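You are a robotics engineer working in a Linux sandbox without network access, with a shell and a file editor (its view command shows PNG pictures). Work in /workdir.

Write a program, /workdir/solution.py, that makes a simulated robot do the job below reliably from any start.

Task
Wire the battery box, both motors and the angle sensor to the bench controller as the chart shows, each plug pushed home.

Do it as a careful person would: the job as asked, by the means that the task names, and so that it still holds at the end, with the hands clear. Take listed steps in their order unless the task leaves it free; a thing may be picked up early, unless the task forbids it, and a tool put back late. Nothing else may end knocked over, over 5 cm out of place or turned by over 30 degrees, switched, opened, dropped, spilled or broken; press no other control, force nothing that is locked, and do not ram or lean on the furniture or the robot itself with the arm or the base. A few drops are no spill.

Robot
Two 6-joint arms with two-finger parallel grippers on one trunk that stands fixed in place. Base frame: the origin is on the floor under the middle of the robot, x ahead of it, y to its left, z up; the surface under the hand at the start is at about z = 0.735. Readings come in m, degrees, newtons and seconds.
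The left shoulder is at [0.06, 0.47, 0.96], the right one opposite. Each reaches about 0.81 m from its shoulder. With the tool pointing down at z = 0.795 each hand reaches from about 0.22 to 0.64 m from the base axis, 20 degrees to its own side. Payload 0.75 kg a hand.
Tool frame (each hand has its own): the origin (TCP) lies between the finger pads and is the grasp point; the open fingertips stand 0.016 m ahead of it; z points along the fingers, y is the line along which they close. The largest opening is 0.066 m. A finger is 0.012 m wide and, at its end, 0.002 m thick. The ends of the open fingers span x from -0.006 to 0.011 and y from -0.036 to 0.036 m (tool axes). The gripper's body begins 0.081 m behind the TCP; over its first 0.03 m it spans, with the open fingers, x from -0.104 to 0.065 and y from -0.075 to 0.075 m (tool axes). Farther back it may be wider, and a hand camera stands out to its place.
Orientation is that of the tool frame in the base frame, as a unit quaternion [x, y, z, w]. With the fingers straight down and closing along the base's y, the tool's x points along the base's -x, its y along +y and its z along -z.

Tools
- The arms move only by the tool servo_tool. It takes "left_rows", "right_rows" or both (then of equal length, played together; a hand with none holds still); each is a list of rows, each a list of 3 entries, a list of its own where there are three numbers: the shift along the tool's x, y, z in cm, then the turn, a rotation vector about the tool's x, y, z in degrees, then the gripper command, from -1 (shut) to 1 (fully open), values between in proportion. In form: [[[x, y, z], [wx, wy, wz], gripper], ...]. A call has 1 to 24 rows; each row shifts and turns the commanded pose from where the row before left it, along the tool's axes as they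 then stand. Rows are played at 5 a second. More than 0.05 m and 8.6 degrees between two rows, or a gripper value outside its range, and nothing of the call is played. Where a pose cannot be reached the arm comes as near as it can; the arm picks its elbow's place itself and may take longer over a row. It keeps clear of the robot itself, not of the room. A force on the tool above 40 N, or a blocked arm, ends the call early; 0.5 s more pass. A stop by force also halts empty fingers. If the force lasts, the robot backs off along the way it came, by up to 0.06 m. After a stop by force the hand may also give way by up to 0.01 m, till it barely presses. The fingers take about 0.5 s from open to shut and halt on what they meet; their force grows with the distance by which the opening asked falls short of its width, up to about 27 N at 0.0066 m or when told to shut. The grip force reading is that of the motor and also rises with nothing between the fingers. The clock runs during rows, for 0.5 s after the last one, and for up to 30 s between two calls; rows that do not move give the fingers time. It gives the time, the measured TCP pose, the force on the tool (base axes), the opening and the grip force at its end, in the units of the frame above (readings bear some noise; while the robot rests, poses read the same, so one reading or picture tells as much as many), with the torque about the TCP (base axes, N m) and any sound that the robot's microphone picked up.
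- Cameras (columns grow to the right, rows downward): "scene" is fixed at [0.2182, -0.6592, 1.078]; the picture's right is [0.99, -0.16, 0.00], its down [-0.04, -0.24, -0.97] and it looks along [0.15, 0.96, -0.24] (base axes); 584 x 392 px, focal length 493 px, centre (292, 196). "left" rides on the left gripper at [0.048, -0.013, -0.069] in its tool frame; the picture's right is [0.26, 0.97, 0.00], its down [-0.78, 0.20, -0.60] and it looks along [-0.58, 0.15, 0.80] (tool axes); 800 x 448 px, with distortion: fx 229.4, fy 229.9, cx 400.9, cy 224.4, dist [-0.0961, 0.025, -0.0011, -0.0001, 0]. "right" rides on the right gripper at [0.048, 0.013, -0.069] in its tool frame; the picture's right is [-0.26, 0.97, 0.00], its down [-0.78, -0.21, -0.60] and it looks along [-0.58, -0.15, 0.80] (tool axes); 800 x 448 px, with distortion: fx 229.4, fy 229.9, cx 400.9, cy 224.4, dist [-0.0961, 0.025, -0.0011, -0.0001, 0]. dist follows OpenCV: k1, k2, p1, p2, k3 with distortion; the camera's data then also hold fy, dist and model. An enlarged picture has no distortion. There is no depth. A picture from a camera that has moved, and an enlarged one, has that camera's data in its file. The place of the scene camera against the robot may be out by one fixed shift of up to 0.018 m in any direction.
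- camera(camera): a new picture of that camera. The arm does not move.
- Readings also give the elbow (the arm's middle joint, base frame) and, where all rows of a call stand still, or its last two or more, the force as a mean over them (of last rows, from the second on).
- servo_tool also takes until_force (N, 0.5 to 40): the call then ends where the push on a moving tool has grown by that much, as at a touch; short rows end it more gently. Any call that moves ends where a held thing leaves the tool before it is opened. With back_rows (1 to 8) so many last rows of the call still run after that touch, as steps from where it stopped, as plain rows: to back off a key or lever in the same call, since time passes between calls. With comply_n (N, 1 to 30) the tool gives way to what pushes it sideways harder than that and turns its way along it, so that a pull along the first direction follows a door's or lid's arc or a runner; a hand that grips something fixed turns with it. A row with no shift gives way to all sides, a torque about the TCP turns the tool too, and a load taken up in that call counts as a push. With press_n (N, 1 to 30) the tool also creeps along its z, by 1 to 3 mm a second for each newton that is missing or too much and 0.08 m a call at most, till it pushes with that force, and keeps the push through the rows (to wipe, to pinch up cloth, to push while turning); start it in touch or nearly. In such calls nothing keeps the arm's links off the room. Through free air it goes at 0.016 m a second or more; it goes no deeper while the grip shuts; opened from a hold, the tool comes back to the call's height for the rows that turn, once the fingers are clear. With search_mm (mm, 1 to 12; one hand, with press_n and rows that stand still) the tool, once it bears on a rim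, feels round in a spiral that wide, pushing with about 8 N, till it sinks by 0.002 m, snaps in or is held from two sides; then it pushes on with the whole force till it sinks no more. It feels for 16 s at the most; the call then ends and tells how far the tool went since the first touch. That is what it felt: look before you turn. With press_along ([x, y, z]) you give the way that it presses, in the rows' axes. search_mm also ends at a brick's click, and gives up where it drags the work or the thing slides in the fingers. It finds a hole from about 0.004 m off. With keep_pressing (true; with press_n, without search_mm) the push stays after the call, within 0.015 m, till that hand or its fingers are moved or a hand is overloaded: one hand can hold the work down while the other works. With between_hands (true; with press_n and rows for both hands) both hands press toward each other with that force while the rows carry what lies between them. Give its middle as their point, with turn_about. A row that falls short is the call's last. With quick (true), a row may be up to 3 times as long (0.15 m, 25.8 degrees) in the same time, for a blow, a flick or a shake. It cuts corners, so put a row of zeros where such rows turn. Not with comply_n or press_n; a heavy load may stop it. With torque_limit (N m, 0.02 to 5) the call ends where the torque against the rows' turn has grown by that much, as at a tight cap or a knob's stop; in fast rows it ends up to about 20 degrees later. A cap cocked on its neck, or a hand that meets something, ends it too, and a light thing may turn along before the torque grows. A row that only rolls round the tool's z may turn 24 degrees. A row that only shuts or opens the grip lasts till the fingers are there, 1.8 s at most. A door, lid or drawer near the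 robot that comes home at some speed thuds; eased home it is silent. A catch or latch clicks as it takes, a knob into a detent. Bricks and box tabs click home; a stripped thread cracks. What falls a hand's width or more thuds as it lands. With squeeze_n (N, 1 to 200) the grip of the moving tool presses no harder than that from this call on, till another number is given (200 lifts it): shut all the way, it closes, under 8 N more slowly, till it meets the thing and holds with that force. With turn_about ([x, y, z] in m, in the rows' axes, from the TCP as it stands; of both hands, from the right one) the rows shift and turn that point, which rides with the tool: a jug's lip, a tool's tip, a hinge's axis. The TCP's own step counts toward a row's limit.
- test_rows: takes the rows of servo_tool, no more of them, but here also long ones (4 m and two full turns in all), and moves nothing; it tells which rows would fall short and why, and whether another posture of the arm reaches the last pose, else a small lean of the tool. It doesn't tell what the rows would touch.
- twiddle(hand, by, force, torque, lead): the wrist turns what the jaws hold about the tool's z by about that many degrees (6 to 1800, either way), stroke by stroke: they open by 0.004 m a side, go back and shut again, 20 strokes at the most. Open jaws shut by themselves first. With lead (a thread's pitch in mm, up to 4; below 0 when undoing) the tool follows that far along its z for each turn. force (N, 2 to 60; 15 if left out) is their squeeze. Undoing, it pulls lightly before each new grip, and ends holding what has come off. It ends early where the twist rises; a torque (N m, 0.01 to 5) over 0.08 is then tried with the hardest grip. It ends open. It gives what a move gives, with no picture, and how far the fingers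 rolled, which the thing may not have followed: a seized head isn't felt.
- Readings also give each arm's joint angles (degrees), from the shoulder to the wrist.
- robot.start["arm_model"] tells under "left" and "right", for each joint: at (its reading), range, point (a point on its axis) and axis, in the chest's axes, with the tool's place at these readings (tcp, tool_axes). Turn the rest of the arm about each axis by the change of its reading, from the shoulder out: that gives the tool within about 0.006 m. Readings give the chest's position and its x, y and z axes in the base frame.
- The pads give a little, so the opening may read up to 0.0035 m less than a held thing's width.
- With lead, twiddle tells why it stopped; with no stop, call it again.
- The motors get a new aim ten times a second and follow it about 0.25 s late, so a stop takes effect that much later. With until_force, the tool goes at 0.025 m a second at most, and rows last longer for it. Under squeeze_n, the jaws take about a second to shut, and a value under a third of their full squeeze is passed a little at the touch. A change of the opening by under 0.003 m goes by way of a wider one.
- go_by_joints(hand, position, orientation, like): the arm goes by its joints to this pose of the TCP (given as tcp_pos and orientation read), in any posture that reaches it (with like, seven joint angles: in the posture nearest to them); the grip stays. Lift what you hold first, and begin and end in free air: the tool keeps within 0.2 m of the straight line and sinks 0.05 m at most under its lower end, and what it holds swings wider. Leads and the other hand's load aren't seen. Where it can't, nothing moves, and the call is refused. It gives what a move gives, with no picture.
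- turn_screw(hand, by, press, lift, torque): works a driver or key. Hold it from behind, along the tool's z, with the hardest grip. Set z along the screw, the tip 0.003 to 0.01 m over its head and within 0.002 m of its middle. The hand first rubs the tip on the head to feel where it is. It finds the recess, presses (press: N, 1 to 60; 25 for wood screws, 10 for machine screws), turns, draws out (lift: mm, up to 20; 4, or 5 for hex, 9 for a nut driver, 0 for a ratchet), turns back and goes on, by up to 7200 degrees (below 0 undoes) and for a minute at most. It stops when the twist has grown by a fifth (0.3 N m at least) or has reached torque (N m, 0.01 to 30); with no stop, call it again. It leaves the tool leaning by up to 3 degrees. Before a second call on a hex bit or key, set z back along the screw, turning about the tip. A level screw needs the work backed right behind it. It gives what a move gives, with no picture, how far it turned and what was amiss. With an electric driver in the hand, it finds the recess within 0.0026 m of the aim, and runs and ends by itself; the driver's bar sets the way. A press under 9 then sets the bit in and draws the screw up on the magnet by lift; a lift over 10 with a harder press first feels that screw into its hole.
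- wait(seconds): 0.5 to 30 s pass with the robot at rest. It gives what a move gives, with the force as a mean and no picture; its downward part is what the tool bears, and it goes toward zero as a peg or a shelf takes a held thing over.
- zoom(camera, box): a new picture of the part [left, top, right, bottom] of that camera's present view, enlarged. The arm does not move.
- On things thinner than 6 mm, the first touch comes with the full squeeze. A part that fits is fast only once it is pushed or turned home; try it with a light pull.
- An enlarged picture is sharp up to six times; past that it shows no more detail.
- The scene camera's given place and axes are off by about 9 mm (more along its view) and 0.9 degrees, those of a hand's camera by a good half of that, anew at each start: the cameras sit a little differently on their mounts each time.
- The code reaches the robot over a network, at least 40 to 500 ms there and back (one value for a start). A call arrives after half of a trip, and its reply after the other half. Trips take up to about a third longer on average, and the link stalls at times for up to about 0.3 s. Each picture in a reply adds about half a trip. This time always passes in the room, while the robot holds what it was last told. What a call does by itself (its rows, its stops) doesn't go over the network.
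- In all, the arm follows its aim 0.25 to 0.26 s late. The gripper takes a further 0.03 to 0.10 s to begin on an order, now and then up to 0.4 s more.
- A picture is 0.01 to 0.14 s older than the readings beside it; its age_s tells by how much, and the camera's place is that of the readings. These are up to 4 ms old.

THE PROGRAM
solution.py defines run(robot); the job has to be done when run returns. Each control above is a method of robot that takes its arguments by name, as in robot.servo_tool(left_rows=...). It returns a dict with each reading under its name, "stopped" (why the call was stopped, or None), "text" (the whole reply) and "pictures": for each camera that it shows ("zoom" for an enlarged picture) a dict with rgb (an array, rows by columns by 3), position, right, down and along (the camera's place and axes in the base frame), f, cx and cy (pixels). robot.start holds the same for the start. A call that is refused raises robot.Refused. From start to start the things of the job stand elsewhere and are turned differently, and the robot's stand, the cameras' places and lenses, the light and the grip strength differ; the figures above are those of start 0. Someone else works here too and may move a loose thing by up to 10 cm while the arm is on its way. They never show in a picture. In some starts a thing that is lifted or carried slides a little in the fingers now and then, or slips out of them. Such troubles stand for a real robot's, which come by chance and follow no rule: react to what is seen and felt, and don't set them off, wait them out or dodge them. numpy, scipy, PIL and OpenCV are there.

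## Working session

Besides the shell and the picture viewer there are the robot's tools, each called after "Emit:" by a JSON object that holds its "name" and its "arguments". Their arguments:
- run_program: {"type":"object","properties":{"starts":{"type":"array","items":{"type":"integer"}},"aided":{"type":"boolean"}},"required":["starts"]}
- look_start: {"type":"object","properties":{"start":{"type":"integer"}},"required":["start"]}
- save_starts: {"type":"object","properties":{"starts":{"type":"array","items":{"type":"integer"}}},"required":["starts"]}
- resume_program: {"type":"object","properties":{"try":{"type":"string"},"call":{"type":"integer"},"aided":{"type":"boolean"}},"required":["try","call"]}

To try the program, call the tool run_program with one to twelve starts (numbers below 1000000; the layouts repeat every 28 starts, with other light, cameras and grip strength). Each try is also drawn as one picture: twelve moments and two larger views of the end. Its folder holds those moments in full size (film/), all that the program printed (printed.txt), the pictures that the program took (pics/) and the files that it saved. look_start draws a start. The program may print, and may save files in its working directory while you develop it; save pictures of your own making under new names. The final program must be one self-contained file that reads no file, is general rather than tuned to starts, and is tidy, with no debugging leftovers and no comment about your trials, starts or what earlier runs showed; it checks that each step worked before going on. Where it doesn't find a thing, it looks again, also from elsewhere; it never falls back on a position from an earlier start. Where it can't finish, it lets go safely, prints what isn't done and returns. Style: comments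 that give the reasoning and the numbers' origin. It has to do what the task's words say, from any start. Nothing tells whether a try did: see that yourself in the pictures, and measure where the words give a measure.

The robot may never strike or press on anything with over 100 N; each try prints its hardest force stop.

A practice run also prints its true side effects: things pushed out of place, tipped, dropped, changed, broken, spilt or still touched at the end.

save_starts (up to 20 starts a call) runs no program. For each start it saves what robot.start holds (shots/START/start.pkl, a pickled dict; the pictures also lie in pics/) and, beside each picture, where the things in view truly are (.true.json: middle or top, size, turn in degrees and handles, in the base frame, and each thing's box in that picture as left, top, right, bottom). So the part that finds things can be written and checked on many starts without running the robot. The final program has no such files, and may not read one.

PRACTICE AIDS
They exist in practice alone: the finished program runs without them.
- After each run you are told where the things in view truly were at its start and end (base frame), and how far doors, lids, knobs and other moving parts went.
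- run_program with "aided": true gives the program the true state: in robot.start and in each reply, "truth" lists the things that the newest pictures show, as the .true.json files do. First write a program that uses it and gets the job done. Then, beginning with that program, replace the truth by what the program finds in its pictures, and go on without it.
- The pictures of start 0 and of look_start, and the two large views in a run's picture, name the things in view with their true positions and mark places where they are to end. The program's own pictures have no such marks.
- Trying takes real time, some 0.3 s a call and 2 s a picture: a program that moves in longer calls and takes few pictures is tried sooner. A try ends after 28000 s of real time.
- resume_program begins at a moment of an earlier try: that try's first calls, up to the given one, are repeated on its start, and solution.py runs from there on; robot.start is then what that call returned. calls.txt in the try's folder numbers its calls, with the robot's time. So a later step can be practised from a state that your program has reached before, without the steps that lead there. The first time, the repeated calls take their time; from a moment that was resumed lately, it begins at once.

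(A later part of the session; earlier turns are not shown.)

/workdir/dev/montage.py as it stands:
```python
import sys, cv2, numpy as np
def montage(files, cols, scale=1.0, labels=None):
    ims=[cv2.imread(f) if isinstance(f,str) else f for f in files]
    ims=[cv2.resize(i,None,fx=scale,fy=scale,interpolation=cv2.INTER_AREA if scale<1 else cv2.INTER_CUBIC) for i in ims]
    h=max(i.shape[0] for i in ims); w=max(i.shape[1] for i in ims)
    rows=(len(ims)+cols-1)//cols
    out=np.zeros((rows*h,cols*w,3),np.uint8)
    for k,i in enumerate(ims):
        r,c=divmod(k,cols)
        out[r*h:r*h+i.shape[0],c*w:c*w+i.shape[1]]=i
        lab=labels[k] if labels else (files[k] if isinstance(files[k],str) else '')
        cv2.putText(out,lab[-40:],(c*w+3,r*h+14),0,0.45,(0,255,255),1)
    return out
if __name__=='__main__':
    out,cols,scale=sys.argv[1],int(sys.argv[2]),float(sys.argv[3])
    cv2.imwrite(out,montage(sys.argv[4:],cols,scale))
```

```bash
cd /workdir/runs/007_start0; grep -v "settle [1-4]" log.txt | cut -c1-170 | head -60; python3 ../../dev/montage.py ../../view/m.png 3 0.7 v00[1-9].jpg
```

```text
fingers 1.0 [ 2.1006  2.4862 -4.6246  0.0561  0.047   0.0393]
    None ["left hand out of reach, approached as far as the arm can: row 2 (row 2: the arm can't take that pose from this posture; short by 0.007 m and 0.0 degrees)"]
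   settle 0 [ 0.1  0.7 -6.4 -0.2 -0.5 -0.2] F [-0.2  0.4  0.9]
plug 116 0.7837837837837838 [0.3011 7.6541 4.7387 2.5348 1.4292 1.3812]
   settle 0 [ 3.6  0.9 -0.3  0.  -0.5 -0.2] F [-4.3  0.7  2. ]
    None ["left hand out of reach, approached as far as the arm can: row 1 (row 1: the arm can't take that pose from this posture; short by 0.007 m and 1.0 degrees)"]
plug 124 0.8378378378378378 [ 3.0496 -1.8659  0.3876 -0.8277 -2.5903 -0.0973]
   settle 0 [  4.1 -16.6   1.8  -3.7  -1.9  -4.7] F [-7.5  2.1 15.6]
closed 0.0151 27.2 [-11.7   3.9  21. ]
lifted 0.0151 [ 1.9 -1.  -4.2]
held 45 0.6164383561643836 [ 4.4996  0.2487  3.5561  0.5889 -6.9535 -1.0412]
    None ["left hand out of reach, approached as far as the arm can: row 1 (row 1: the arm can't take that pose from this posture; short by 0.006 m and 5.0 degrees)"]
    None ["left hand out of reach, approached as far as the arm can: row 1 (row 1: the arm can't take that pose from this posture; short by 0.025 m and 6.0 degrees)"]
   settle 0 [ 8.  -1.7 -4.6 -1.1  5.9 17.1] F [-0.6 -0.2 -4.1]
   settle 5 [-51.5 -36.9 -34.3  -7.9  19.9  -7.5] F [5.4 0.6 2.7]
row 58 0.8923076923076924 [-3.7458 11.6445 -2.4583 -0.6561  0.1506 -0.0675] held 41 [ 0.1507 -0.0904 -0.1308 -0.0317  0.2119 -0.0748]
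  tip in socket frame [ 28.0656  30.4525  40.4175   7.4085 -20.1255   7.1207]
   settle 0 [-80.6  -0.  -59.6  -2.9  29.    0.6] F [-3.8  0.7  2.1]
   settle 5 [-60.4 -29.7 -39.   -6.   20.6  -5.6] F [ 0.  -0.3 -0.5]
row 63 0.984375 [ 0.2219 -0.4224  0.6075 -0.1103 -0.4138 -0.0509] held 37 [ 0.7414 -0.0201 -0.2264 -0.0776  0.6526  0.1077]
  tip in socket frame [ 46.4755  33.4432  47.1451   5.691  -20.1857   5.6761]
   settle 0 [-78.1 -23.3 -59.3  -7.4  29.8  -3.5] F [-4.2  2.   3.1]
   settle 5 [-62.7  -6.4 -41.7  -2.1  22.4  -2.8] F [-0.3 -0.3 -3.4]
row 88 0.9887640449438202 [-0.9701 -1.0322  0.3203 -0.3357 -1.6639 -0.3506] held 37 [ 0.8797  0.0418 -0.2049 -0.1046  0.7318  0.243 ]
  tip in socket frame [ 60.5126   8.5031  51.9342   1.6903 -20.7342   2.5281]
   settle 0 [-59.5 -45.1 -44.1  -8.8  20.1  -7. ] F [ 1.4  0.6 -2.1]
   settle 5 [-50.8 -28.5 -32.1  -3.6  18.7  -5.3] F [1.3 0.7 1.7]
push 0 [ 49.6  33.3  39.4   8.  -18.4   5.2] F [-6.2  2.2  3.6] M [-0.1   0.09 -0.05] 0.015
push 3 [ 53.5  30.4  41.2   7.9 -19.    4.4] F [-5.2  1.1  4.6] M [ 0.    0.1  -0.03] 0.015
push 6 [ 58.1  29.9  42.2   7.7 -19.3   4.9] F [-4.7  1.2  2.6] M [-0.01  0.01  0.07] 0.015
push 9 [ 62.   27.8  43.6   7.6 -19.9   4.4] F [-4.9  0.9  3.1] M [-0.04  0.05  0.  ] 0.015
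push 12 [ 66.2  25.8  45.1   7.5 -20.5   4.1] F [-5.   1.1  3.7] M [-0.02  0.06 -0.06] 0.015
push 15 [ 70.5  24.4  46.6   7.4 -21.2   4.3] F [-3.6  1.5  2.9] M [-0.04  0.09 -0.08] 0.015
push 18 [ 75.   22.7  48.1   7.3 -21.5   4.1] F [-4.6  0.7  3.5] M [ 0.    0.05 -0.01] 0.015
push 21 [ 78.7  20.6  49.5   7.1 -22.2   3.8] F [-4.7  1.6  2.9] M [-0.03  0.04 -0.11] 0.015
push 24 [ 82.8  18.7  50.9   6.9 -22.7   3.6] F [-3.9  0.8  2.1] M [-0.03  0.05 -0.06] 0.015
push 27 [ 87.5  16.5  53.    6.7 -23.4   3.3] F [-2.9  1.5  3.2] M [ 0.03  0.03 -0.02] 0.015
push 30 [ 92.4  16.1  54.1   6.6 -23.6   3.8] F [-6.1  1.1  3. ] M [ 0.05 -0.05  0.03] 0.015
push 33 [ 95.9  13.8  55.8   6.6 -24.4   3.2] F [-4.6  1.1  2.4] M [ 0.06 -0.01  0.01] 0.015
push 36 [100.4  12.6  57.9   6.4 -24.9   3.5] F [-4.9  2.4  1.9] M [-0.08  0.04 -0.03] 0.015
push 39 [103.6  11.7  59.    6.7 -25.4   3.3] F [-4.6  1.8  3.1] M [-0.03  0.06 -0.05] 0.015
push 42 [108.    9.   60.9   6.6 -26.1   2.5] F [-5.   0.7  3. ] M [ 0.06 -0.04  0.02] 0.015
  pushed: tip in socket frame [109.405    9.7116  62.5124   6.2865 -27.0278   2.8154] held [ 0.1384 -0.0733 -0.116  -0.124  -0.7949  0.43  ] flex [ 1.8746 -0.6506 -0.3018
relaxed [ 93.7 -35.1  41.2  -1.7 -22.6  -3.7] [ 1.3  3.1 10.7]
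    None ["left hand out of reach, approached as far as the arm can: row 1 (row 1: the arm can't take that pose from this posture; short by 0.0 m and 3.0 degrees)"]
opened [ 94.1 -35.3  42.   -1.9 -22.6  -3.9] [ 0.3 -0.8 -0.2] 0.0242
    stopped in row 8 (left hand): the force on the tool passed its limit at 40 N (the readings are from after the stop); the commanded pose is now the measured one ['stop
    None ['stops so far: 1, the hardest at 40 N']
   settle 0 [ 53.5 109.1 -34.8  17.5  13.1  19.1] F [-0.9  3.4  2.9]
    None ['stops so far: 1, the hardest at 40 N']
    None ['stops so far: 1, the hardest at 40 N']
plug 0 0.0 [-0.  0. -0.  0. -0.  0.]
    None ['stops so far: 1, the hardest at 40 N']
   settle 0 [-52.3   5.2 -11.6  10.4  13.3  -3.2] F [1.3 0.1 2.3]
    None ['stops so far: 1, the hardest at 40 N']
    None ['stops so far: 1, the hardest at 40 N']
plug 111 0.9098360655737705 [ 0.2118  1.3847  4.8586  1.7898 -1.6698  1.0347]
    None ['stops so far: 1, the hardest at 40 N']
   settle 0 [-52.9  62.3 -51.2  22.6  14.4   6.5] F [-4.   3.3  2.8]
    None ['stops so far: 1, the hardest at 40 N']
```

View /workdir/view/m.png

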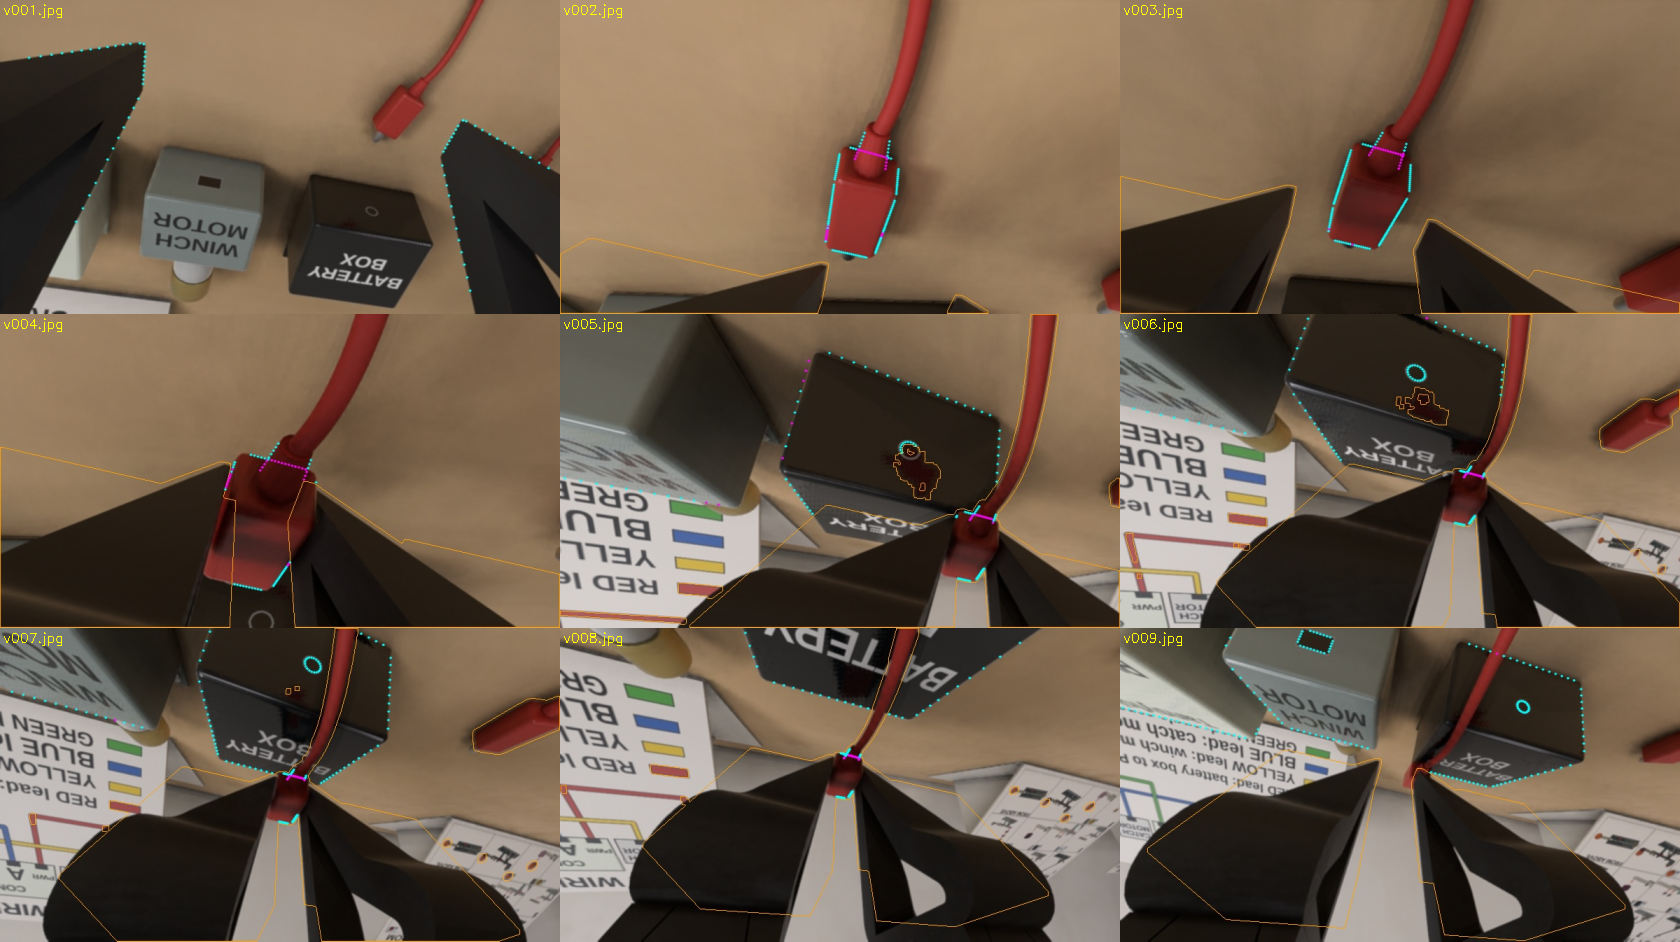

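```bash
cd /workdir; ls; ls dev runs; cat dev/kin.py; cat dev/vis.py
```

```text
dev
pics
runs
shots
solution.py
start0
view
dev:
__pycache__
ba0.py
cal.py
cal_all.py
cal_fing.py
cal_plug.py
cal_row.py
cal_row2.py
exp1.py
kin.py
montage.py
plot.py
t1.py
t2.py
vis.py

runs:
002_start1
004_start0
005_start0
006_start18
006_start3
007_start0
import numpy as np, pickle, time
from scipy.spatial.transform import Rotation as Rot
np.set_printoptions(precision=4, suppress=True, linewidth=200)
def pose(R=None, p=(0, 0, 0)):
    T = np.eye(4)
    if R is not None: T[:3, :3] = R
    T[:3, 3] = p
    return T
def inv(T): return pose(T[:3, :3].T, -T[:3, :3].T @ T[:3, 3])
def rot(v): return Rot.from_rotvec(v).as_matrix()
def rotvec(R): return Rot.from_matrix(R).as_rotvec()
def rx(d): return rot([np.radians(d), 0, 0])
def ry(d): return rot([0, np.radians(d), 0])
def rz(d): return rot([0, 0, np.radians(d)])
def gap(A, B): return np.r_[B[:3, 3] - A[:3, 3], rotvec(B[:3, :3] @ A[:3, :3].T)]
DOWN = np.diag([-1.0, 1.0, -1.0])
def tool(p, yaw=0, tilt=0): return pose(rz(yaw) @ ry(-tilt) @ DOWN, p)
class Kin:
    def __init__(s, start, side):
        m = start['arm_model'][side]
        C = pose(np.array(start['chest axes']).T, start['chest position'])
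        s.keep = [i for i, (lo, hi) in enumerate(m['range']) if hi > lo]
        s.q0 = np.radians(np.array(m['at'])[s.keep]); s.lim = np.radians(np.array(m['range'])[s.keep])
        s.pts = np.array(m['point'])[s.keep] @ C[:3, :3].T + C[:3, 3]
        a = np.array(m['axis'])[s.keep] @ C[:3, :3].T; s.ax = a / np.linalg.norm(a, axis=1)[:, None]
        s.T0 = C @ pose(Rot.from_matrix(np.array(m['tool_axes']).T).as_matrix(), m['tcp'])
    def fk(s, q):
        T = np.eye(4); A = []; P = []
        for a, p, d in zip(s.ax, s.pts, q - s.q0):
            A.append(T[:3, :3] @ a); P.append(T[:3, :3] @ p + T[:3, 3])
            R = rot(a * d); T = T @ pose(R, p - R @ p)
        T = T @ s.T0; A = np.array(A)
        return T, np.vstack([np.cross(A, T[:3, 3] - np.array(P)).T, A.T])
    def ik(s, T, q):
        q = q.copy()
        for _ in range(60):
            Tq, J = s.fk(q); e = gap(Tq, T)
            if np.abs(e).max() < 1e-6: break
            d = np.linalg.solve(J.T @ J + 1e-6 * np.eye(6), J.T @ e)
            q = np.clip(q + d / max(1, np.abs(d).max() / 0.3), s.lim[:, 0], s.lim[:, 1])
        return q, np.abs(e).max() < 1e-4
class Arm:
    def __init__(s, robot, side):
        s.robot, s.side = robot, side; s.kin = Kin(robot.start, side); s.log = []
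        s.read(robot.start); s.cmd = s.T.copy(); s.grip = 1.0
    def read(s, r):
        s.r = r
        s.T = pose(Rot.from_quat(r[s.side+'_orientation']).as_matrix(), r[s.side+'_tcp_pos'])
        s.F = np.array(r[s.side+'_wrist_force']); s.M = np.array(r[s.side+'_wrist_torque'])
        s.qr = np.radians(np.array(r[s.side+'_joint angles'])[s.kin.keep]); s.q = s.kin.ik(s.T, s.qr)[0]
        s.width = r[s.side+'_width']
    def rows(s, T, step=0.03):
        d = T[:3, 3] - s.cmd[:3, 3]; w = rotvec(s.cmd[:3, :3].T @ T[:3, :3])
        n = int(max(1, np.ceil(np.linalg.norm(d)/step), np.ceil(np.degrees(np.linalg.norm(w))/8)))
        rows = []; Rk = s.cmd[:3, :3]
        for k in range(n):
            rows.append([(Rk.T @ d/n*100).tolist(), (np.degrees(w)/n).tolist(), s.grip]); Rk = Rk @ rot(w/n)
        s.cmd = T.copy()
        return rows
    def move(s, T, step=0.03, still=0, quiet=False, **kw):
        rows = []
        for Tk in (T if isinstance(T, list) else [T]): rows += s.rows(Tk, step)
        rows += [[[0,0,0],[0,0,0],s.grip]]*still
        for k in range(0, len(rows), 24):
            r = s.robot.servo_tool(**{s.side+'_rows': rows[k:k+24]}, **kw)
        s.read(r); qc = s.kin.ik(s.cmd, s.q)[0]
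        s.log.append(dict(qc=qc, q=s.q, qr=s.qr, cmd=s.cmd, T=s.T, F=s.F, M=s.M, t=r['time_s']))
        e = gap(s.cmd, s.T)
        if not quiet: print(s.side, 'cmd', s.cmd[:3, 3], 'err', np.round(e[:3]*1000, 1), 'dq', np.round(np.degrees(qc - s.q), 2), 'F', s.F, 'w', s.width, r['stopped'], 't', r['time_s'])
        return r
from kin import *
import cv2
from scipy.ndimage import gaussian_filter1d
MM = 0.001
def apply(T, X): return np.asarray(X) @ T[:3, :3].T + T[:3, 3]
def unit(v): return v / (np.linalg.norm(v, axis=-1, keepdims=True) + 1e-12)
def nudge(x): return pose(rot(x[3:]), x[:3])
STEP, CREASE, HOLE = 0, 1, 2

class Picture:
    def __init__(self, data, mount=None):
        self.rgb = cv2.GaussianBlur(data['rgb'].astype(np.float32), (0, 0), 0.8)
        self.h, self.w = self.rgb.shape[:2]
        self.f = np.array([data['f'], data.get('fy', data['f'])])
        self.centre = np.array([data['cx'], data['cy']]) - 0.5
        self.dist = data.get('dist')
        axes = Rot.from_matrix(np.c_[data['right'], data['down'], data['along']]).as_matrix()
        self.given = pose(axes, data['position'])
        self.mount = self.given if mount is None else mount
        self.hidden = np.zeros((self.h, self.w), np.uint8)
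    def project(self, X):
        C = apply(inv(self.mount), X)
        x = C[..., :2] / np.maximum(C[..., 2:], 0.005)
        if self.dist is not None:
            k1, k2, p1, p2, k3 = self.dist
            r2 = np.minimum((x ** 2).sum(-1, keepdims=True), 6.0)
            x = x * (1 + k1 * r2 + k2 * r2 ** 2 + k3 * r2 ** 3 + 2 * (x @ [p2, p1])[..., None]) + r2 * [p2, p1]
        return x * self.f + self.centre
    def sees(self, uv, margin=4):
        u, v = np.moveaxis(np.round(uv).astype(int), -1, 0)
        inside = (u >= margin) & (u < self.w - margin) & (v >= margin) & (v < self.h - margin)
        return inside & (self.hidden[np.clip(v, 0, self.h - 1), np.clip(u, 0, self.w - 1)] == 0)

def lookup(image, uv):
    uv = np.asarray(uv, np.float32)
    return cv2.remap(image, uv[..., 0], uv[..., 1], cv2.INTER_LINEAR, borderMode=cv2.BORDER_REPLICATE)

def segment(a, b, out, kind, spacing):
    a, b = np.asarray(a, float), np.asarray(b, float)
    n = max(1, int(round(np.linalg.norm(b - a) / spacing)))
    X = a + (b - a) * ((np.arange(n) + 0.5) / n)[:, None]
    return np.c_[X, np.tile(np.r_[unit(b - a), out, kind], (n, 1))]

def box_outline(lo, hi, radius, eye, spacing, creases=False):
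    parts = []
    for k in range(3):
        ij = [(k + 1) % 3, (k + 2) % 3]
        for s in np.array([(-1, -1), (-1, 1), (1, -1), (1, 1)]):
            corner = np.where(s > 0, np.take(hi, ij), np.take(lo, ij))
            facing = (eye[ij] - corner) * s > 0
            if not facing.any() or (facing.all() and not creases):
                continue
            axis = corner - s * radius
            n = s / 2 ** 0.5
            if not facing.all():
                v = eye[ij] - axis
                sine, v = radius / np.hypot(*v), unit(v)
                w = np.array([-v[1], v[0]])
                n = v * sine + w * np.sign(w @ s) * np.sqrt(1 - sine ** 2)
            a, b, out = np.zeros((3, 3))
            a[ij] = b[ij] = axis + radius * n
            out[ij] = n
            a[k], b[k] = lo[k] + radius + MM / 2, hi[k] - radius - MM / 2
            parts.append(segment(a, b, out, CREASE if facing.all() else STEP, spacing))
    return np.vstack(parts)

def in_picture(pic, T, E):
    X = apply(T, E[:, :3])
    uv = pic.project(X)
    t = unit(pic.project(X + 1e-4 * E[:, 3:6] @ T[:3, :3].T) - uv)
    n = np.c_[t[:, 1], -t[:, 0]]
    outward = ((pic.project(X + 1e-4 * E[:, 6:9] @ T[:3, :3].T) - uv) * n).sum(1)
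    return uv, n * np.where(outward < 0, -1, 1)[:, None]

def find_edges(pic, uv, n, kind, reach, mask):
    d = np.arange(-reach - 3, reach + 3.01, 0.25)
    P = uv[:, None] + n[:, None] * d[:, None]
    slope = 4 * gaussian_filter1d(lookup(pic.rgb, P), 2, axis=1, order=1)
    s = np.where((kind == HOLE)[:, None], np.maximum(slope.mean(2), 0), np.sqrt((slope ** 2).mean(2)))
    if mask is not None:
        m = lookup(mask, P)
        s = s * (np.roll(m, 12, 1) - np.roll(m, -12, 1) > 0.5)
    peak = (s >= np.roll(s, 1, 1)) & (s > np.roll(s, -1, 1)) & (np.abs(d) <= reach) & (s > 1.2)
    value = peak * np.sqrt(s) * np.exp(-0.5 * (d / (0.6 * reach)) ** 2) * pic.sees(P)
    best = value.argmax(1)
    return d[best], value.max(1) > 0

def solve(pic, E, target, n, weight, T, guess, sigma, tolerance):
    x = gap(np.eye(4), T @ inv(guess))
    X = apply(guess, E[:, :3])
    def residual(x): return ((pic.project(apply(nudge(x), X)) - target) * n).sum(1)
    for _ in range(5):
        r = residual(x)
        J = np.array([(residual(x + 1e-6 * e) - r) / 1e-6 for e in np.eye(6)]).T
        w = weight / (1 + (r / tolerance) ** 2)
        H = (J.T * w) @ J + np.diag(sigma ** -2.0)
        x = x - np.linalg.solve(H, (J.T * w) @ r + x / sigma ** 2)
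    return nudge(x) @ guess, H

class Fit: pass
def refine(pic, outline, T, guess, sigma, mask=None, reaches=(10, 6, 3, 2)):
    fit = Fit(); fit.T, fit.share, fit.count, fit.score = T, 0.0, 0, -1e9
    for reach in reaches:
        E = outline(apply(inv(T), pic.mount[:3, 3]))
        uv, n = in_picture(pic, T, E)
        seen = pic.sees(uv)
        if seen.sum() < 8: return fit
        E, uv, n = E[seen], uv[seen], n[seen]
        d, found = find_edges(pic, uv, n, E[:, 9], reach, mask)
        target = uv + n * d[:, None]
        weight = found * np.where(E[:, 9] == CREASE, 0.1, 1.0) / reach
        T, H = solve(pic, E, target, n, weight, T, guess, sigma, reach / 3)
    miss = np.abs(((pic.project(apply(T, E[:, :3])) - target) * n).sum(1))
    good = found & (miss < 1.2)
    fit.T, fit.count, fit.share, fit.H = T, good.sum(), good.mean(), H
    fit.score = good.sum() - 0.3 * len(good) - 0.5 * ((gap(np.eye(4), T @ inv(guess)) / sigma) ** 2).sum()
    fit.E, fit.target, fit.n, fit.good = E, target, n, good
    return fit

def locate(pic, outline, guess, sigma, mask=None, tries=24, keep=4):
    shrink = 4
    small = cv2.resize(pic.rgb if mask is None else 100 * mask, None, fx=1 / shrink, fy=1 / shrink, interpolation=cv2.INTER_AREA)
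    gx, gy = (np.atleast_3d(cv2.Sobel(small, cv2.CV_32F, dx, 1 - dx) / 8) for dx in (1, 0))
    free = cv2.resize(cv2.dilate(pic.hidden, np.ones((9, 9))), small.shape[1::-1], interpolation=cv2.INTER_NEAREST) == 0
    field = np.dstack([(gx * gx - gy * gy).mean(2), (2 * gx * gy).mean(2)]) * (free / ((gx * gx + gy * gy).mean(2) + 9))[..., None]
    field = cv2.GaussianBlur(field.astype(np.float32), (0, 0), 1.0)
    E = outline(apply(inv(guess), pic.mount[:3, 3]))
    rng = np.random.default_rng(0)
    poses = [guess] + [nudge(sigma * rng.normal(size=6)) @ guess for _ in range(tries)]
    uv0 = in_picture(pic, guess, E)[0]
    near = (np.abs(uv0 - [pic.w / 2, pic.h / 2]) < [pic.w * 0.6, pic.h * 0.7]).all(1)
    if near.sum() < 8: return refine(pic, outline, guess, guess, sigma, mask)
    E, uv0 = E[near], uv0[near]
    views = [in_picture(pic, T, E) for T in poses]
    shifts = np.array([np.median(uv - uv0, 0) for uv, n in views])
    span = int(min(2.5 * shifts.std(0).max(), 250) / shrink) + 2
    padded = np.pad(field, ((2 * span,) * 2, (2 * span,) * 2, (0, 0)))
    found = []
    for T, (uv, n), shift in zip(poses, views, shifts):
        cell = np.round((uv - shift + 0.5) / shrink - 0.5).astype(int) + span
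        score = np.zeros((2 * span + 1,) * 2, np.float32)
        for (u, v), (a, b) in zip(cell, n):
            if 0 <= u < field.shape[1] + 2 * span and 0 <= v < field.shape[0] + 2 * span:
                score += padded[v:v + 2 * span + 1, u:u + 2 * span + 1] @ np.float32([a * a - b * b, 2 * a * b])
        v, u = np.unravel_index(score.argmax(), score.shape)
        found.append((score.max(), T, uv - shift + shrink * (np.array([u, v]) - span), n))
    fits = []
    for _, T, target, n in sorted(found, key=lambda c: -c[0])[:keep]:
        T = solve(pic, E, target, n, np.full(len(E), 0.05), T, guess, sigma, 1000)[0]
        fits.append(refine(pic, outline, T, guess, sigma, mask))
    best = max(fits, key=lambda f: f.score)
    for reaches in ((24, 24, 16, 10, 6, 3, 2), (10, 10, 6, 3, 2), (4, 3, 2)):
        best = max([best, refine(pic, outline, best.T, guess, sigma, mask, reaches)], key=lambda f: f.score)
    return best

def show(pic, fit, im=None, gamma=1.0):
    if im is None:
        im = (255 * (np.clip(pic.rgb[:, :, ::-1], 0, 255) / 255) ** gamma).astype(np.uint8).copy()
        cv2.drawContours(im, cv2.findContours(pic.hidden, cv2.RETR_LIST, cv2.CHAIN_APPROX_SIMPLE)[0], -1, (0, 160, 255), 1)
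    if hasattr(fit, 'E'):
        for u, g in zip(pic.project(apply(fit.T, fit.E[:, :3])), fit.good):
            cv2.circle(im, tuple(np.round(u * 16).astype(int)), 20, (255, 255, 0) if g else (255, 0, 255), -1, cv2.LINE_AA, 4)
    return im

HUES = dict(red=(5, 13, 0.48), yellow=(46, 11, 0.57), green=(100, 30, 0.33), blue=(220, 16, 0.33), purple=(335, 22, 0.33))
def colour_mask(rgb, colour):
    hue, sat, val = np.moveaxis(cv2.cvtColor(rgb / 255, cv2.COLOR_RGB2HSV), 2, 0)
    mid, half, least = HUES[colour]
    return ((np.abs((hue - mid + 180) % 360 - 180) < half) & (sat > least) & (val > 0.14)).astype(np.float32)

def finger_points(side, width, near, outer, up):
    return np.array([6 + 0.19 * up if near else -4.1 - 0.34 * up,
                     side * (width * 500 + 0.1 + (1.5 + 0.47 * up if outer else 0.09 * up)), 16 - up]) * MM
def finger_outline(width):
    parts = []
    for s in (-1, 1):
        P = lambda *a: finger_points(s, width, *a)
        parts += [segment(P(1, 1, 1), P(1, 1, 22), [1, s, 0], HOLE, 2 * MM), segment(P(0, 0, 1), P(0, 0, 30), [-1, -s, 0], HOLE, 2.5 * MM),
                  segment(P(0, 0, 0), P(1, 0, 0), [0, -s, 1], HOLE, MM)[1:-1], segment(P(1, 0, 0), P(1, 1, 0), [1, 0, 1], HOLE, MM)]
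    return np.vstack(parts)
def hide_fingers(pic, width, grow=3):
    for s in (-1, 1):
        wedge = [finger_points(s, width, a, b, up) for a in (0, 1) for b in (0, 1) for up in (0, 50)]
        bulge = [[x * MM, s * (width / 2 + y * MM), z * MM] for x in (-5, 22) for y in (2, 27) for z in (-25, -55)]
        for part in (wedge, bulge):
            cv2.fillConvexPoly(pic.hidden, cv2.convexHull(np.round(pic.project(np.array(part))).astype(np.int32)), 1)
    pic.hidden = cv2.dilate(pic.hidden, np.ones((2 * grow + 1,) * 2))

DEVICES = [(271, 75, 65, 50), (170.2, 65.3, 50, 50), (0, 215.2, 70, 58), (-170.2, 65.3, 50, 50), (-270.7, 60, 50, 50)]
SOCKETS = {'battery box': 271, 'winch motor': 170.2, 'PWR': 85, 'A': 51, 'B': 17, 'C': -17, '1': -51, '2': -85, 'catch motor': -170.2, 'angle sensor': -270.7}
ROUND = ('battery box', 'PWR')
def socket_pose(name): return pose(p=np.array([0, SOCKETS[name], 30]) * MM)
def socket_outline(name):
    c = socket_pose(name)[:3, 3] - [0.2 * MM, 0, 0]
    if name in ROUND:
        t = np.arange(20) * np.pi / 10
        out = np.c_[0 * t, np.cos(t), np.sin(t)]
        return np.c_[c + 3.2 * MM * out, np.cross([1, 0, 0], out), out, 0 * t + HOLE]
    y, z = np.eye(3)[1:] * MM
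    return np.vstack([segment(c + s * a - b, c + s * a + b, unit(s * a), HOLE, 1.5 * MM) for s in (-1, 1) for a, b in ((6.5 * y, 3.7 * z), (4.5 * z, 5.7 * y))])
SOCKET_EDGES = np.vstack([socket_outline(n) for n in SOCKETS])
def row_outline(eye):
    parts = [box_outline(np.array([0, y - w / 2, 0]) * MM, np.array([d, y + w / 2, h]) * MM, 3.5 * MM, eye, 4 * MM) for y, w, d, h in DEVICES]
    E = np.vstack(parts)
    E = E[(E[:, 0] < 5 * MM) | (E[:, 2] > 45 * MM)]
    return np.vstack([E, SOCKET_EDGES])
BODY = np.array([14, 8, 7]) * MM
def cone_outline(x0, x1, r0, r1, eye):
    v = unit(eye[1:])
    c = np.clip((r0 + (r1 - r0) / (x1 - x0) * (eye[0] - x0)) / np.hypot(*eye[1:]), -0.99, 0.99)
    normals = [v * c + s * np.array([-v[1], v[0]]) * np.sqrt(1 - c * c) for s in (-1, 1)]
    return np.vstack([segment(np.r_[x0, r0 * n], np.r_[x1, r1 * n], np.r_[0, n], STEP, MM) for n in normals])
def plug_outline(eye):
    return np.vstack([box_outline(-BODY, BODY, 1.7 * MM, eye, 0.7 * MM), cone_outline(-23.5 * MM, -15 * MM, 2.95 * MM, 4.07 * MM, eye)])
```

```bash
cd /workdir; cat dev/exp1.py; cat runs/007_start0/calls.txt | head -80
```

```text
from vis import *
S6=np.r_[[1000]*3,[57.3]*3]
BAND=np.radians([0.3,0.55,0.35,0.1,0.1,0.3])
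LOG=open('log.txt','w')
def log(*a): print(*a,file=LOG,flush=True)
class Hand(Arm):
    n=0
    def __init__(s,robot,side):
        super().__init__(robot,side); s.wide=Picture(robot.start['pictures'][side]); s.mount=inv(s.T)@s.wide.given
        s.bias=np.zeros(6); s.pics=[]
    def go(s,T,**kw):
        q0=s.q; r=s.move(T,quiet=True,**kw); s.qc=s.log[-1]['qc']; d=s.q-q0
        slid=np.abs(d)>np.radians(0.15)
        s.bias=np.where(slid,s.qc-s.q-np.sign(d)*BAND,np.clip(s.bias,s.qc-s.q-BAND,s.qc-s.q+BAND))
        extra=[l for l in r['text'].split('\n') if not l.startswith(('left_','right_','time_s','chest','left joints','right joints'))]
        if extra or r['stopped']: log('   ',r['stopped'],extra)
        return r
    def aim(s,T):
        q=s.kin.ik(T,s.q)[0]; e=q-s.q
        return s.kin.fk(q+s.bias+BAND*np.clip(e/np.radians(0.1),-1,1))[0]
    def settle(s,T,tol=0.0007,n=6,**kw):
        for k in range(n):
            s.go(s.aim(T),still=1,**kw); e=gap(s.T,T); log('   settle',k,np.round(e*S6,1),'F',s.F)
            if np.linalg.norm(e[:3])<tol and np.linalg.norm(e[3:])<0.012: break
    def look(s,X,margin=10):
        s.wide.mount=s.mount; uv=s.wide.project(np.array(X)); lo,hi=uv.min(0)-margin,uv.max(0)+margin
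        c=(lo+hi)/2; w=min(max(hi[0]-lo[0],(hi[1]-lo[1])*800/448,134),800); half=np.array([w,w*448/800])/2; c=np.clip(c,half,[800,448]-half)
        d=s.robot.zoom(camera=s.side,box=[int(v) for v in np.r_[c-half,c+half]])['pictures']['zoom']
        s.pics.append(dict(d,T=s.T,q=s.q,width=s.width,mount=s.mount,side=s.side)); return Picture(d,s.mount)
    def save(s,pic,*fits):
        im=None
        for f in fits: im=show(pic,f,im)
        Hand.n+=1; cv2.imwrite(f'v{Hand.n:03d}.jpg',im)
    def calibrate(s):
        pic=s.look(finger_outline(s.width)[:,:3]); f=locate(pic,lambda e:finger_outline(s.width),np.eye(4),np.r_[[.004]*3,np.radians([.3]*3)],tries=40,keep=8)
        s.mount=inv(f.T)@s.mount; log('fingers',f.share,gap(np.eye(4),f.T)*S6); s.save(pic,f)
def corners(T,h): return apply(T,np.array([[a,b,c] for a in (-1,1) for b in (-1,1) for c in (-1,1)])*h)
def grasp_pose(tilt):
    R=ry(-tilt)@DOWN
    return pose(R,np.array([-2,0,-5.5])*MM-R@np.array([6,0,16])*MM)
def up(T,z): return pose(p=[0,0,z])@T
def pick(h,P,col,tilt):
    G=grasp_pose(tilt); h.grip=0.1
    h.go(up(P@G,0.07)); 
    for z,sig in ((0.035,np.r_[[.006]*3,np.radians([2.5]*3)]),(0.014,np.r_[[.002]*3,np.radians([1.5]*3)])):
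        h.settle(up(P@G,z),0.0015,3)
        g=inv(h.T)@P; pic=h.look(corners(g,[.03,.02,.015])); hide_fingers(pic,h.width)
        f=locate(pic,plug_outline,g,sig,colour_mask(pic.rgb,col)); h.save(pic,f)
        log('plug',f.count,f.share,gap(P,h.T@f.T)*S6); P=h.T@f.T
    h.settle(P@G,0.001,3,step=0.01)
    h.grip=-1; h.go(h.cmd,still=4); log('closed',h.width,h.r[h.side+'_finger_force'],h.F)
    held=inv(G)
    h.go(up(h.cmd,0.03),still=1); log('lifted',h.width,h.F)
    return see_held(h,held,col)
def see_held(h,held,col):
    pic=h.look(corners(held,[.025,.012,.012])); hide_fingers(pic,0.016)
    f=locate(pic,plug_outline,held,np.r_[.003,.0007,.003,np.radians([1,5,1])],colour_mask(pic.rgb,col)); h.save(pic,f)
    log('held',f.count,f.share,(gap(np.eye(4),inv(held)@f.T))*S6); return f.T
def insert(h,ROW,name,held,col,other=None):
    nose=pose(p=[0.014+(0.010 if col=='red' else 0.013),0,0]); S=socket_pose(name)
    def target(x,z=0): return ROW@S@pose(p=[x,0,z])@inv(nose)@inv(held)
    h.go(up(target(-0.04),0.02))
    for x,z,sig in ((-0.025,0,np.r_[[.006]*3,np.radians([2.5]*3)]),(-0.015,-0.004,np.r_[[.0015]*3,np.radians([1]*3)]),(-0.004,0,np.r_[[.001]*3,np.radians([.7]*3)])):
        h.settle(target(x,z))
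        g=inv(h.T)@ROW; pic=h.look(np.r_[corners(g@S,[0,.05,.03]),corners(held,BODY)]); hide_fingers(pic,0.016)
        f2=refine(pic,plug_outline,held,held,np.r_[.002,.0007,.002,np.radians([1,3,1])],colour_mask(pic.rgb,col))
        pic.hidden|=cv2.dilate(colour_mask(pic.rgb,col).astype(np.uint8),np.ones((7,7)))
        f=locate(pic,row_outline,g,sig); h.save(pic,f,f2)
        log('row',f.count,f.share,gap(g@S,f.T@S)*S6,'held',f2.count,gap(np.eye(4),inv(held)@f2.T)*S6); ROW=h.T@f.T
        log('  tip in socket frame',gap(np.eye(4),inv(f.T@S)@held@nose)*S6)
    h.settle(target(-0.003))
    bias=h.bias.copy()
    for x in np.arange(0,0.045,0.003):
        q=h.kin.ik(target(x),h.q)[0]; dq=h.kin.ik(target(x+0.003),h.q)[0]-q
        r=h.go(h.kin.fk(q+bias+BAND*np.clip(dq/np.radians(0.05),-1,1))[0],still=1)
        e=gap(np.eye(4),inv(ROW@S)@h.T@held@nose)
        log('push',round(x*1000),np.round(e*S6,1),'F',h.F,'M',h.M,h.width)
        if abs(h.F[0])>22 or r['stopped']: break
    g=inv(h.T)@ROW; pic=h.look(np.r_[corners(g@S,[0,.05,.03]),corners(held,BODY)]); hide_fingers(pic,0.016)
    f2=refine(pic,plug_outline,held,held,np.r_[.002,.0007,.002,np.radians([1,3,1])],colour_mask(pic.rgb,col))
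    pic.hidden|=cv2.dilate(colour_mask(pic.rgb,col).astype(np.uint8),np.ones((7,7)))
    f=locate(pic,row_outline,g,np.r_[[.002]*3,np.radians([1]*3)]); h.save(pic,f,f2)
    log('  pushed: tip in socket frame',gap(np.eye(4),inv(f.T@S)@f2.T@nose)*S6,'held',gap(np.eye(4),inv(held)@f2.T)*S6,'flex',gap(g@S,f.T@S)*S6)
    h.go(h.kin.fk(h.q+bias)[0],still=1); log('relaxed',np.round(gap(np.eye(4),inv(ROW@S)@h.T@held@nose)*S6,1),h.F)
    h.grip=-0.27; h.go(h.cmd,still=3); log('opened',np.round(gap(np.eye(4),inv(ROW@S)@h.T@held@nose)*S6,1),h.F,h.width)
    h.go(h.cmd@pose(p=[0,0,-0.03]),step=0.01); h.go(up(h.cmd,0.02),still=1)
    g=inv(h.T)@ROW; pic=h.look(corners(g@S,[0.03,.05,.03])); hide_fingers(pic,h.width); f=locate(pic,row_outline,g,np.r_[[.002]*3,np.radians([1]*3)]); h.save(pic,f)
def run(robot):
    L=Hand(robot,'left'); R=Hand(robot,'right'); R.go(tool([0.28,-0.3,0.98])); L.go(tool([0.36,0.3,0.9]),still=1); L.calibrate()
    ROW=pose(rz(0),[.482,.112,.735])
    T=[t for t in robot.start['truth'] if 'plug' in t['name']]
    try:
      for t,name in ((T[1],'battery box'),(T[2],'winch motor')):
        col=t['name'].split()[0]
        held=pick(L,pose(rz(t['yaw']+90),t['centre']),col,28)
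        insert(L,ROW,name,held,col)
    finally: pickle.dump(dict(pics=L.pics,log=L.log),open('log.pkl','wb'))
1 2.8 s servo_tool
2 5.2 s servo_tool
3 5.7 s zoom
4 8.2 s servo_tool
5 9.7 s servo_tool
6 11.0 s servo_tool
7 12.3 s servo_tool
8 12.7 s zoom
9 14.4 s servo_tool
10 15.6 s servo_tool
11 16.7 s servo_tool
12 17.1 s zoom
13 19.2 s servo_tool
14 20.8 s servo_tool
15 22.3 s servo_tool
16 24.4 s servo_tool
17 25.9 s servo_tool
18 26.3 s zoom
19 28.0 s servo_tool
20 29.1 s servo_tool
21 31.7 s servo_tool
22 33.8 s servo_tool
23 35.5 s servo_tool
24 36.8 s servo_tool
25 38.3 s servo_tool
26 38.7 s zoom
27 40.9 s servo_tool
28 42.5 s servo_tool
29 44.0 s servo_tool
30 45.5 s servo_tool
31 47.1 s servo_tool
32 48.6 s servo_tool
33 49.0 s zoom
34 50.9 s servo_tool
35 52.2 s servo_tool
36 53.7 s servo_tool
37 55.2 s servo_tool
38 56.7 s servo_tool
39 58.3 s servo_tool
40 58.6 s zoom
41 60.6 s servo_tool
42 62.2 s servo_tool
43 63.7 s servo_tool
44 65.3 s servo_tool
45 66.7 s servo_tool
46 68.5 s servo_tool
47 69.8 s servo_tool
48 71.1 s servo_tool
49 72.4 s servo_tool
50 73.7 s servo_tool
51 75.0 s servo_tool
52 76.3 s servo_tool
53 77.7 s servo_tool
54 78.9 s servo_tool
55 80.2 s servo_tool
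56 81.6 s servo_tool
57 82.9 s servo_tool
58 84.1 s servo_tool
59 85.4 s servo_tool
60 86.7 s servo_tool
61 88.0 s servo_tool
62 88.4 s zoom
63 90.6 s servo_tool
64 92.5 s servo_tool
65 94.0 s servo_tool
66 95.3 s servo_tool
67 95.7 s zoom
68 98.9 s servo_tool
69 102.0 s servo_tool
70 104.1 s servo_tool
71 105.8 s servo_tool
72 106.2 s zoom
73 108.1 s servo_tool
74 109.8 s servo_tool
75 111.5 s servo_tool
76 111.8 s zoom
77 114.2 s servo_tool
78 116.2 s servo_tool
79 118.5 s servo_tool
80 120.7 s servo_tool
```

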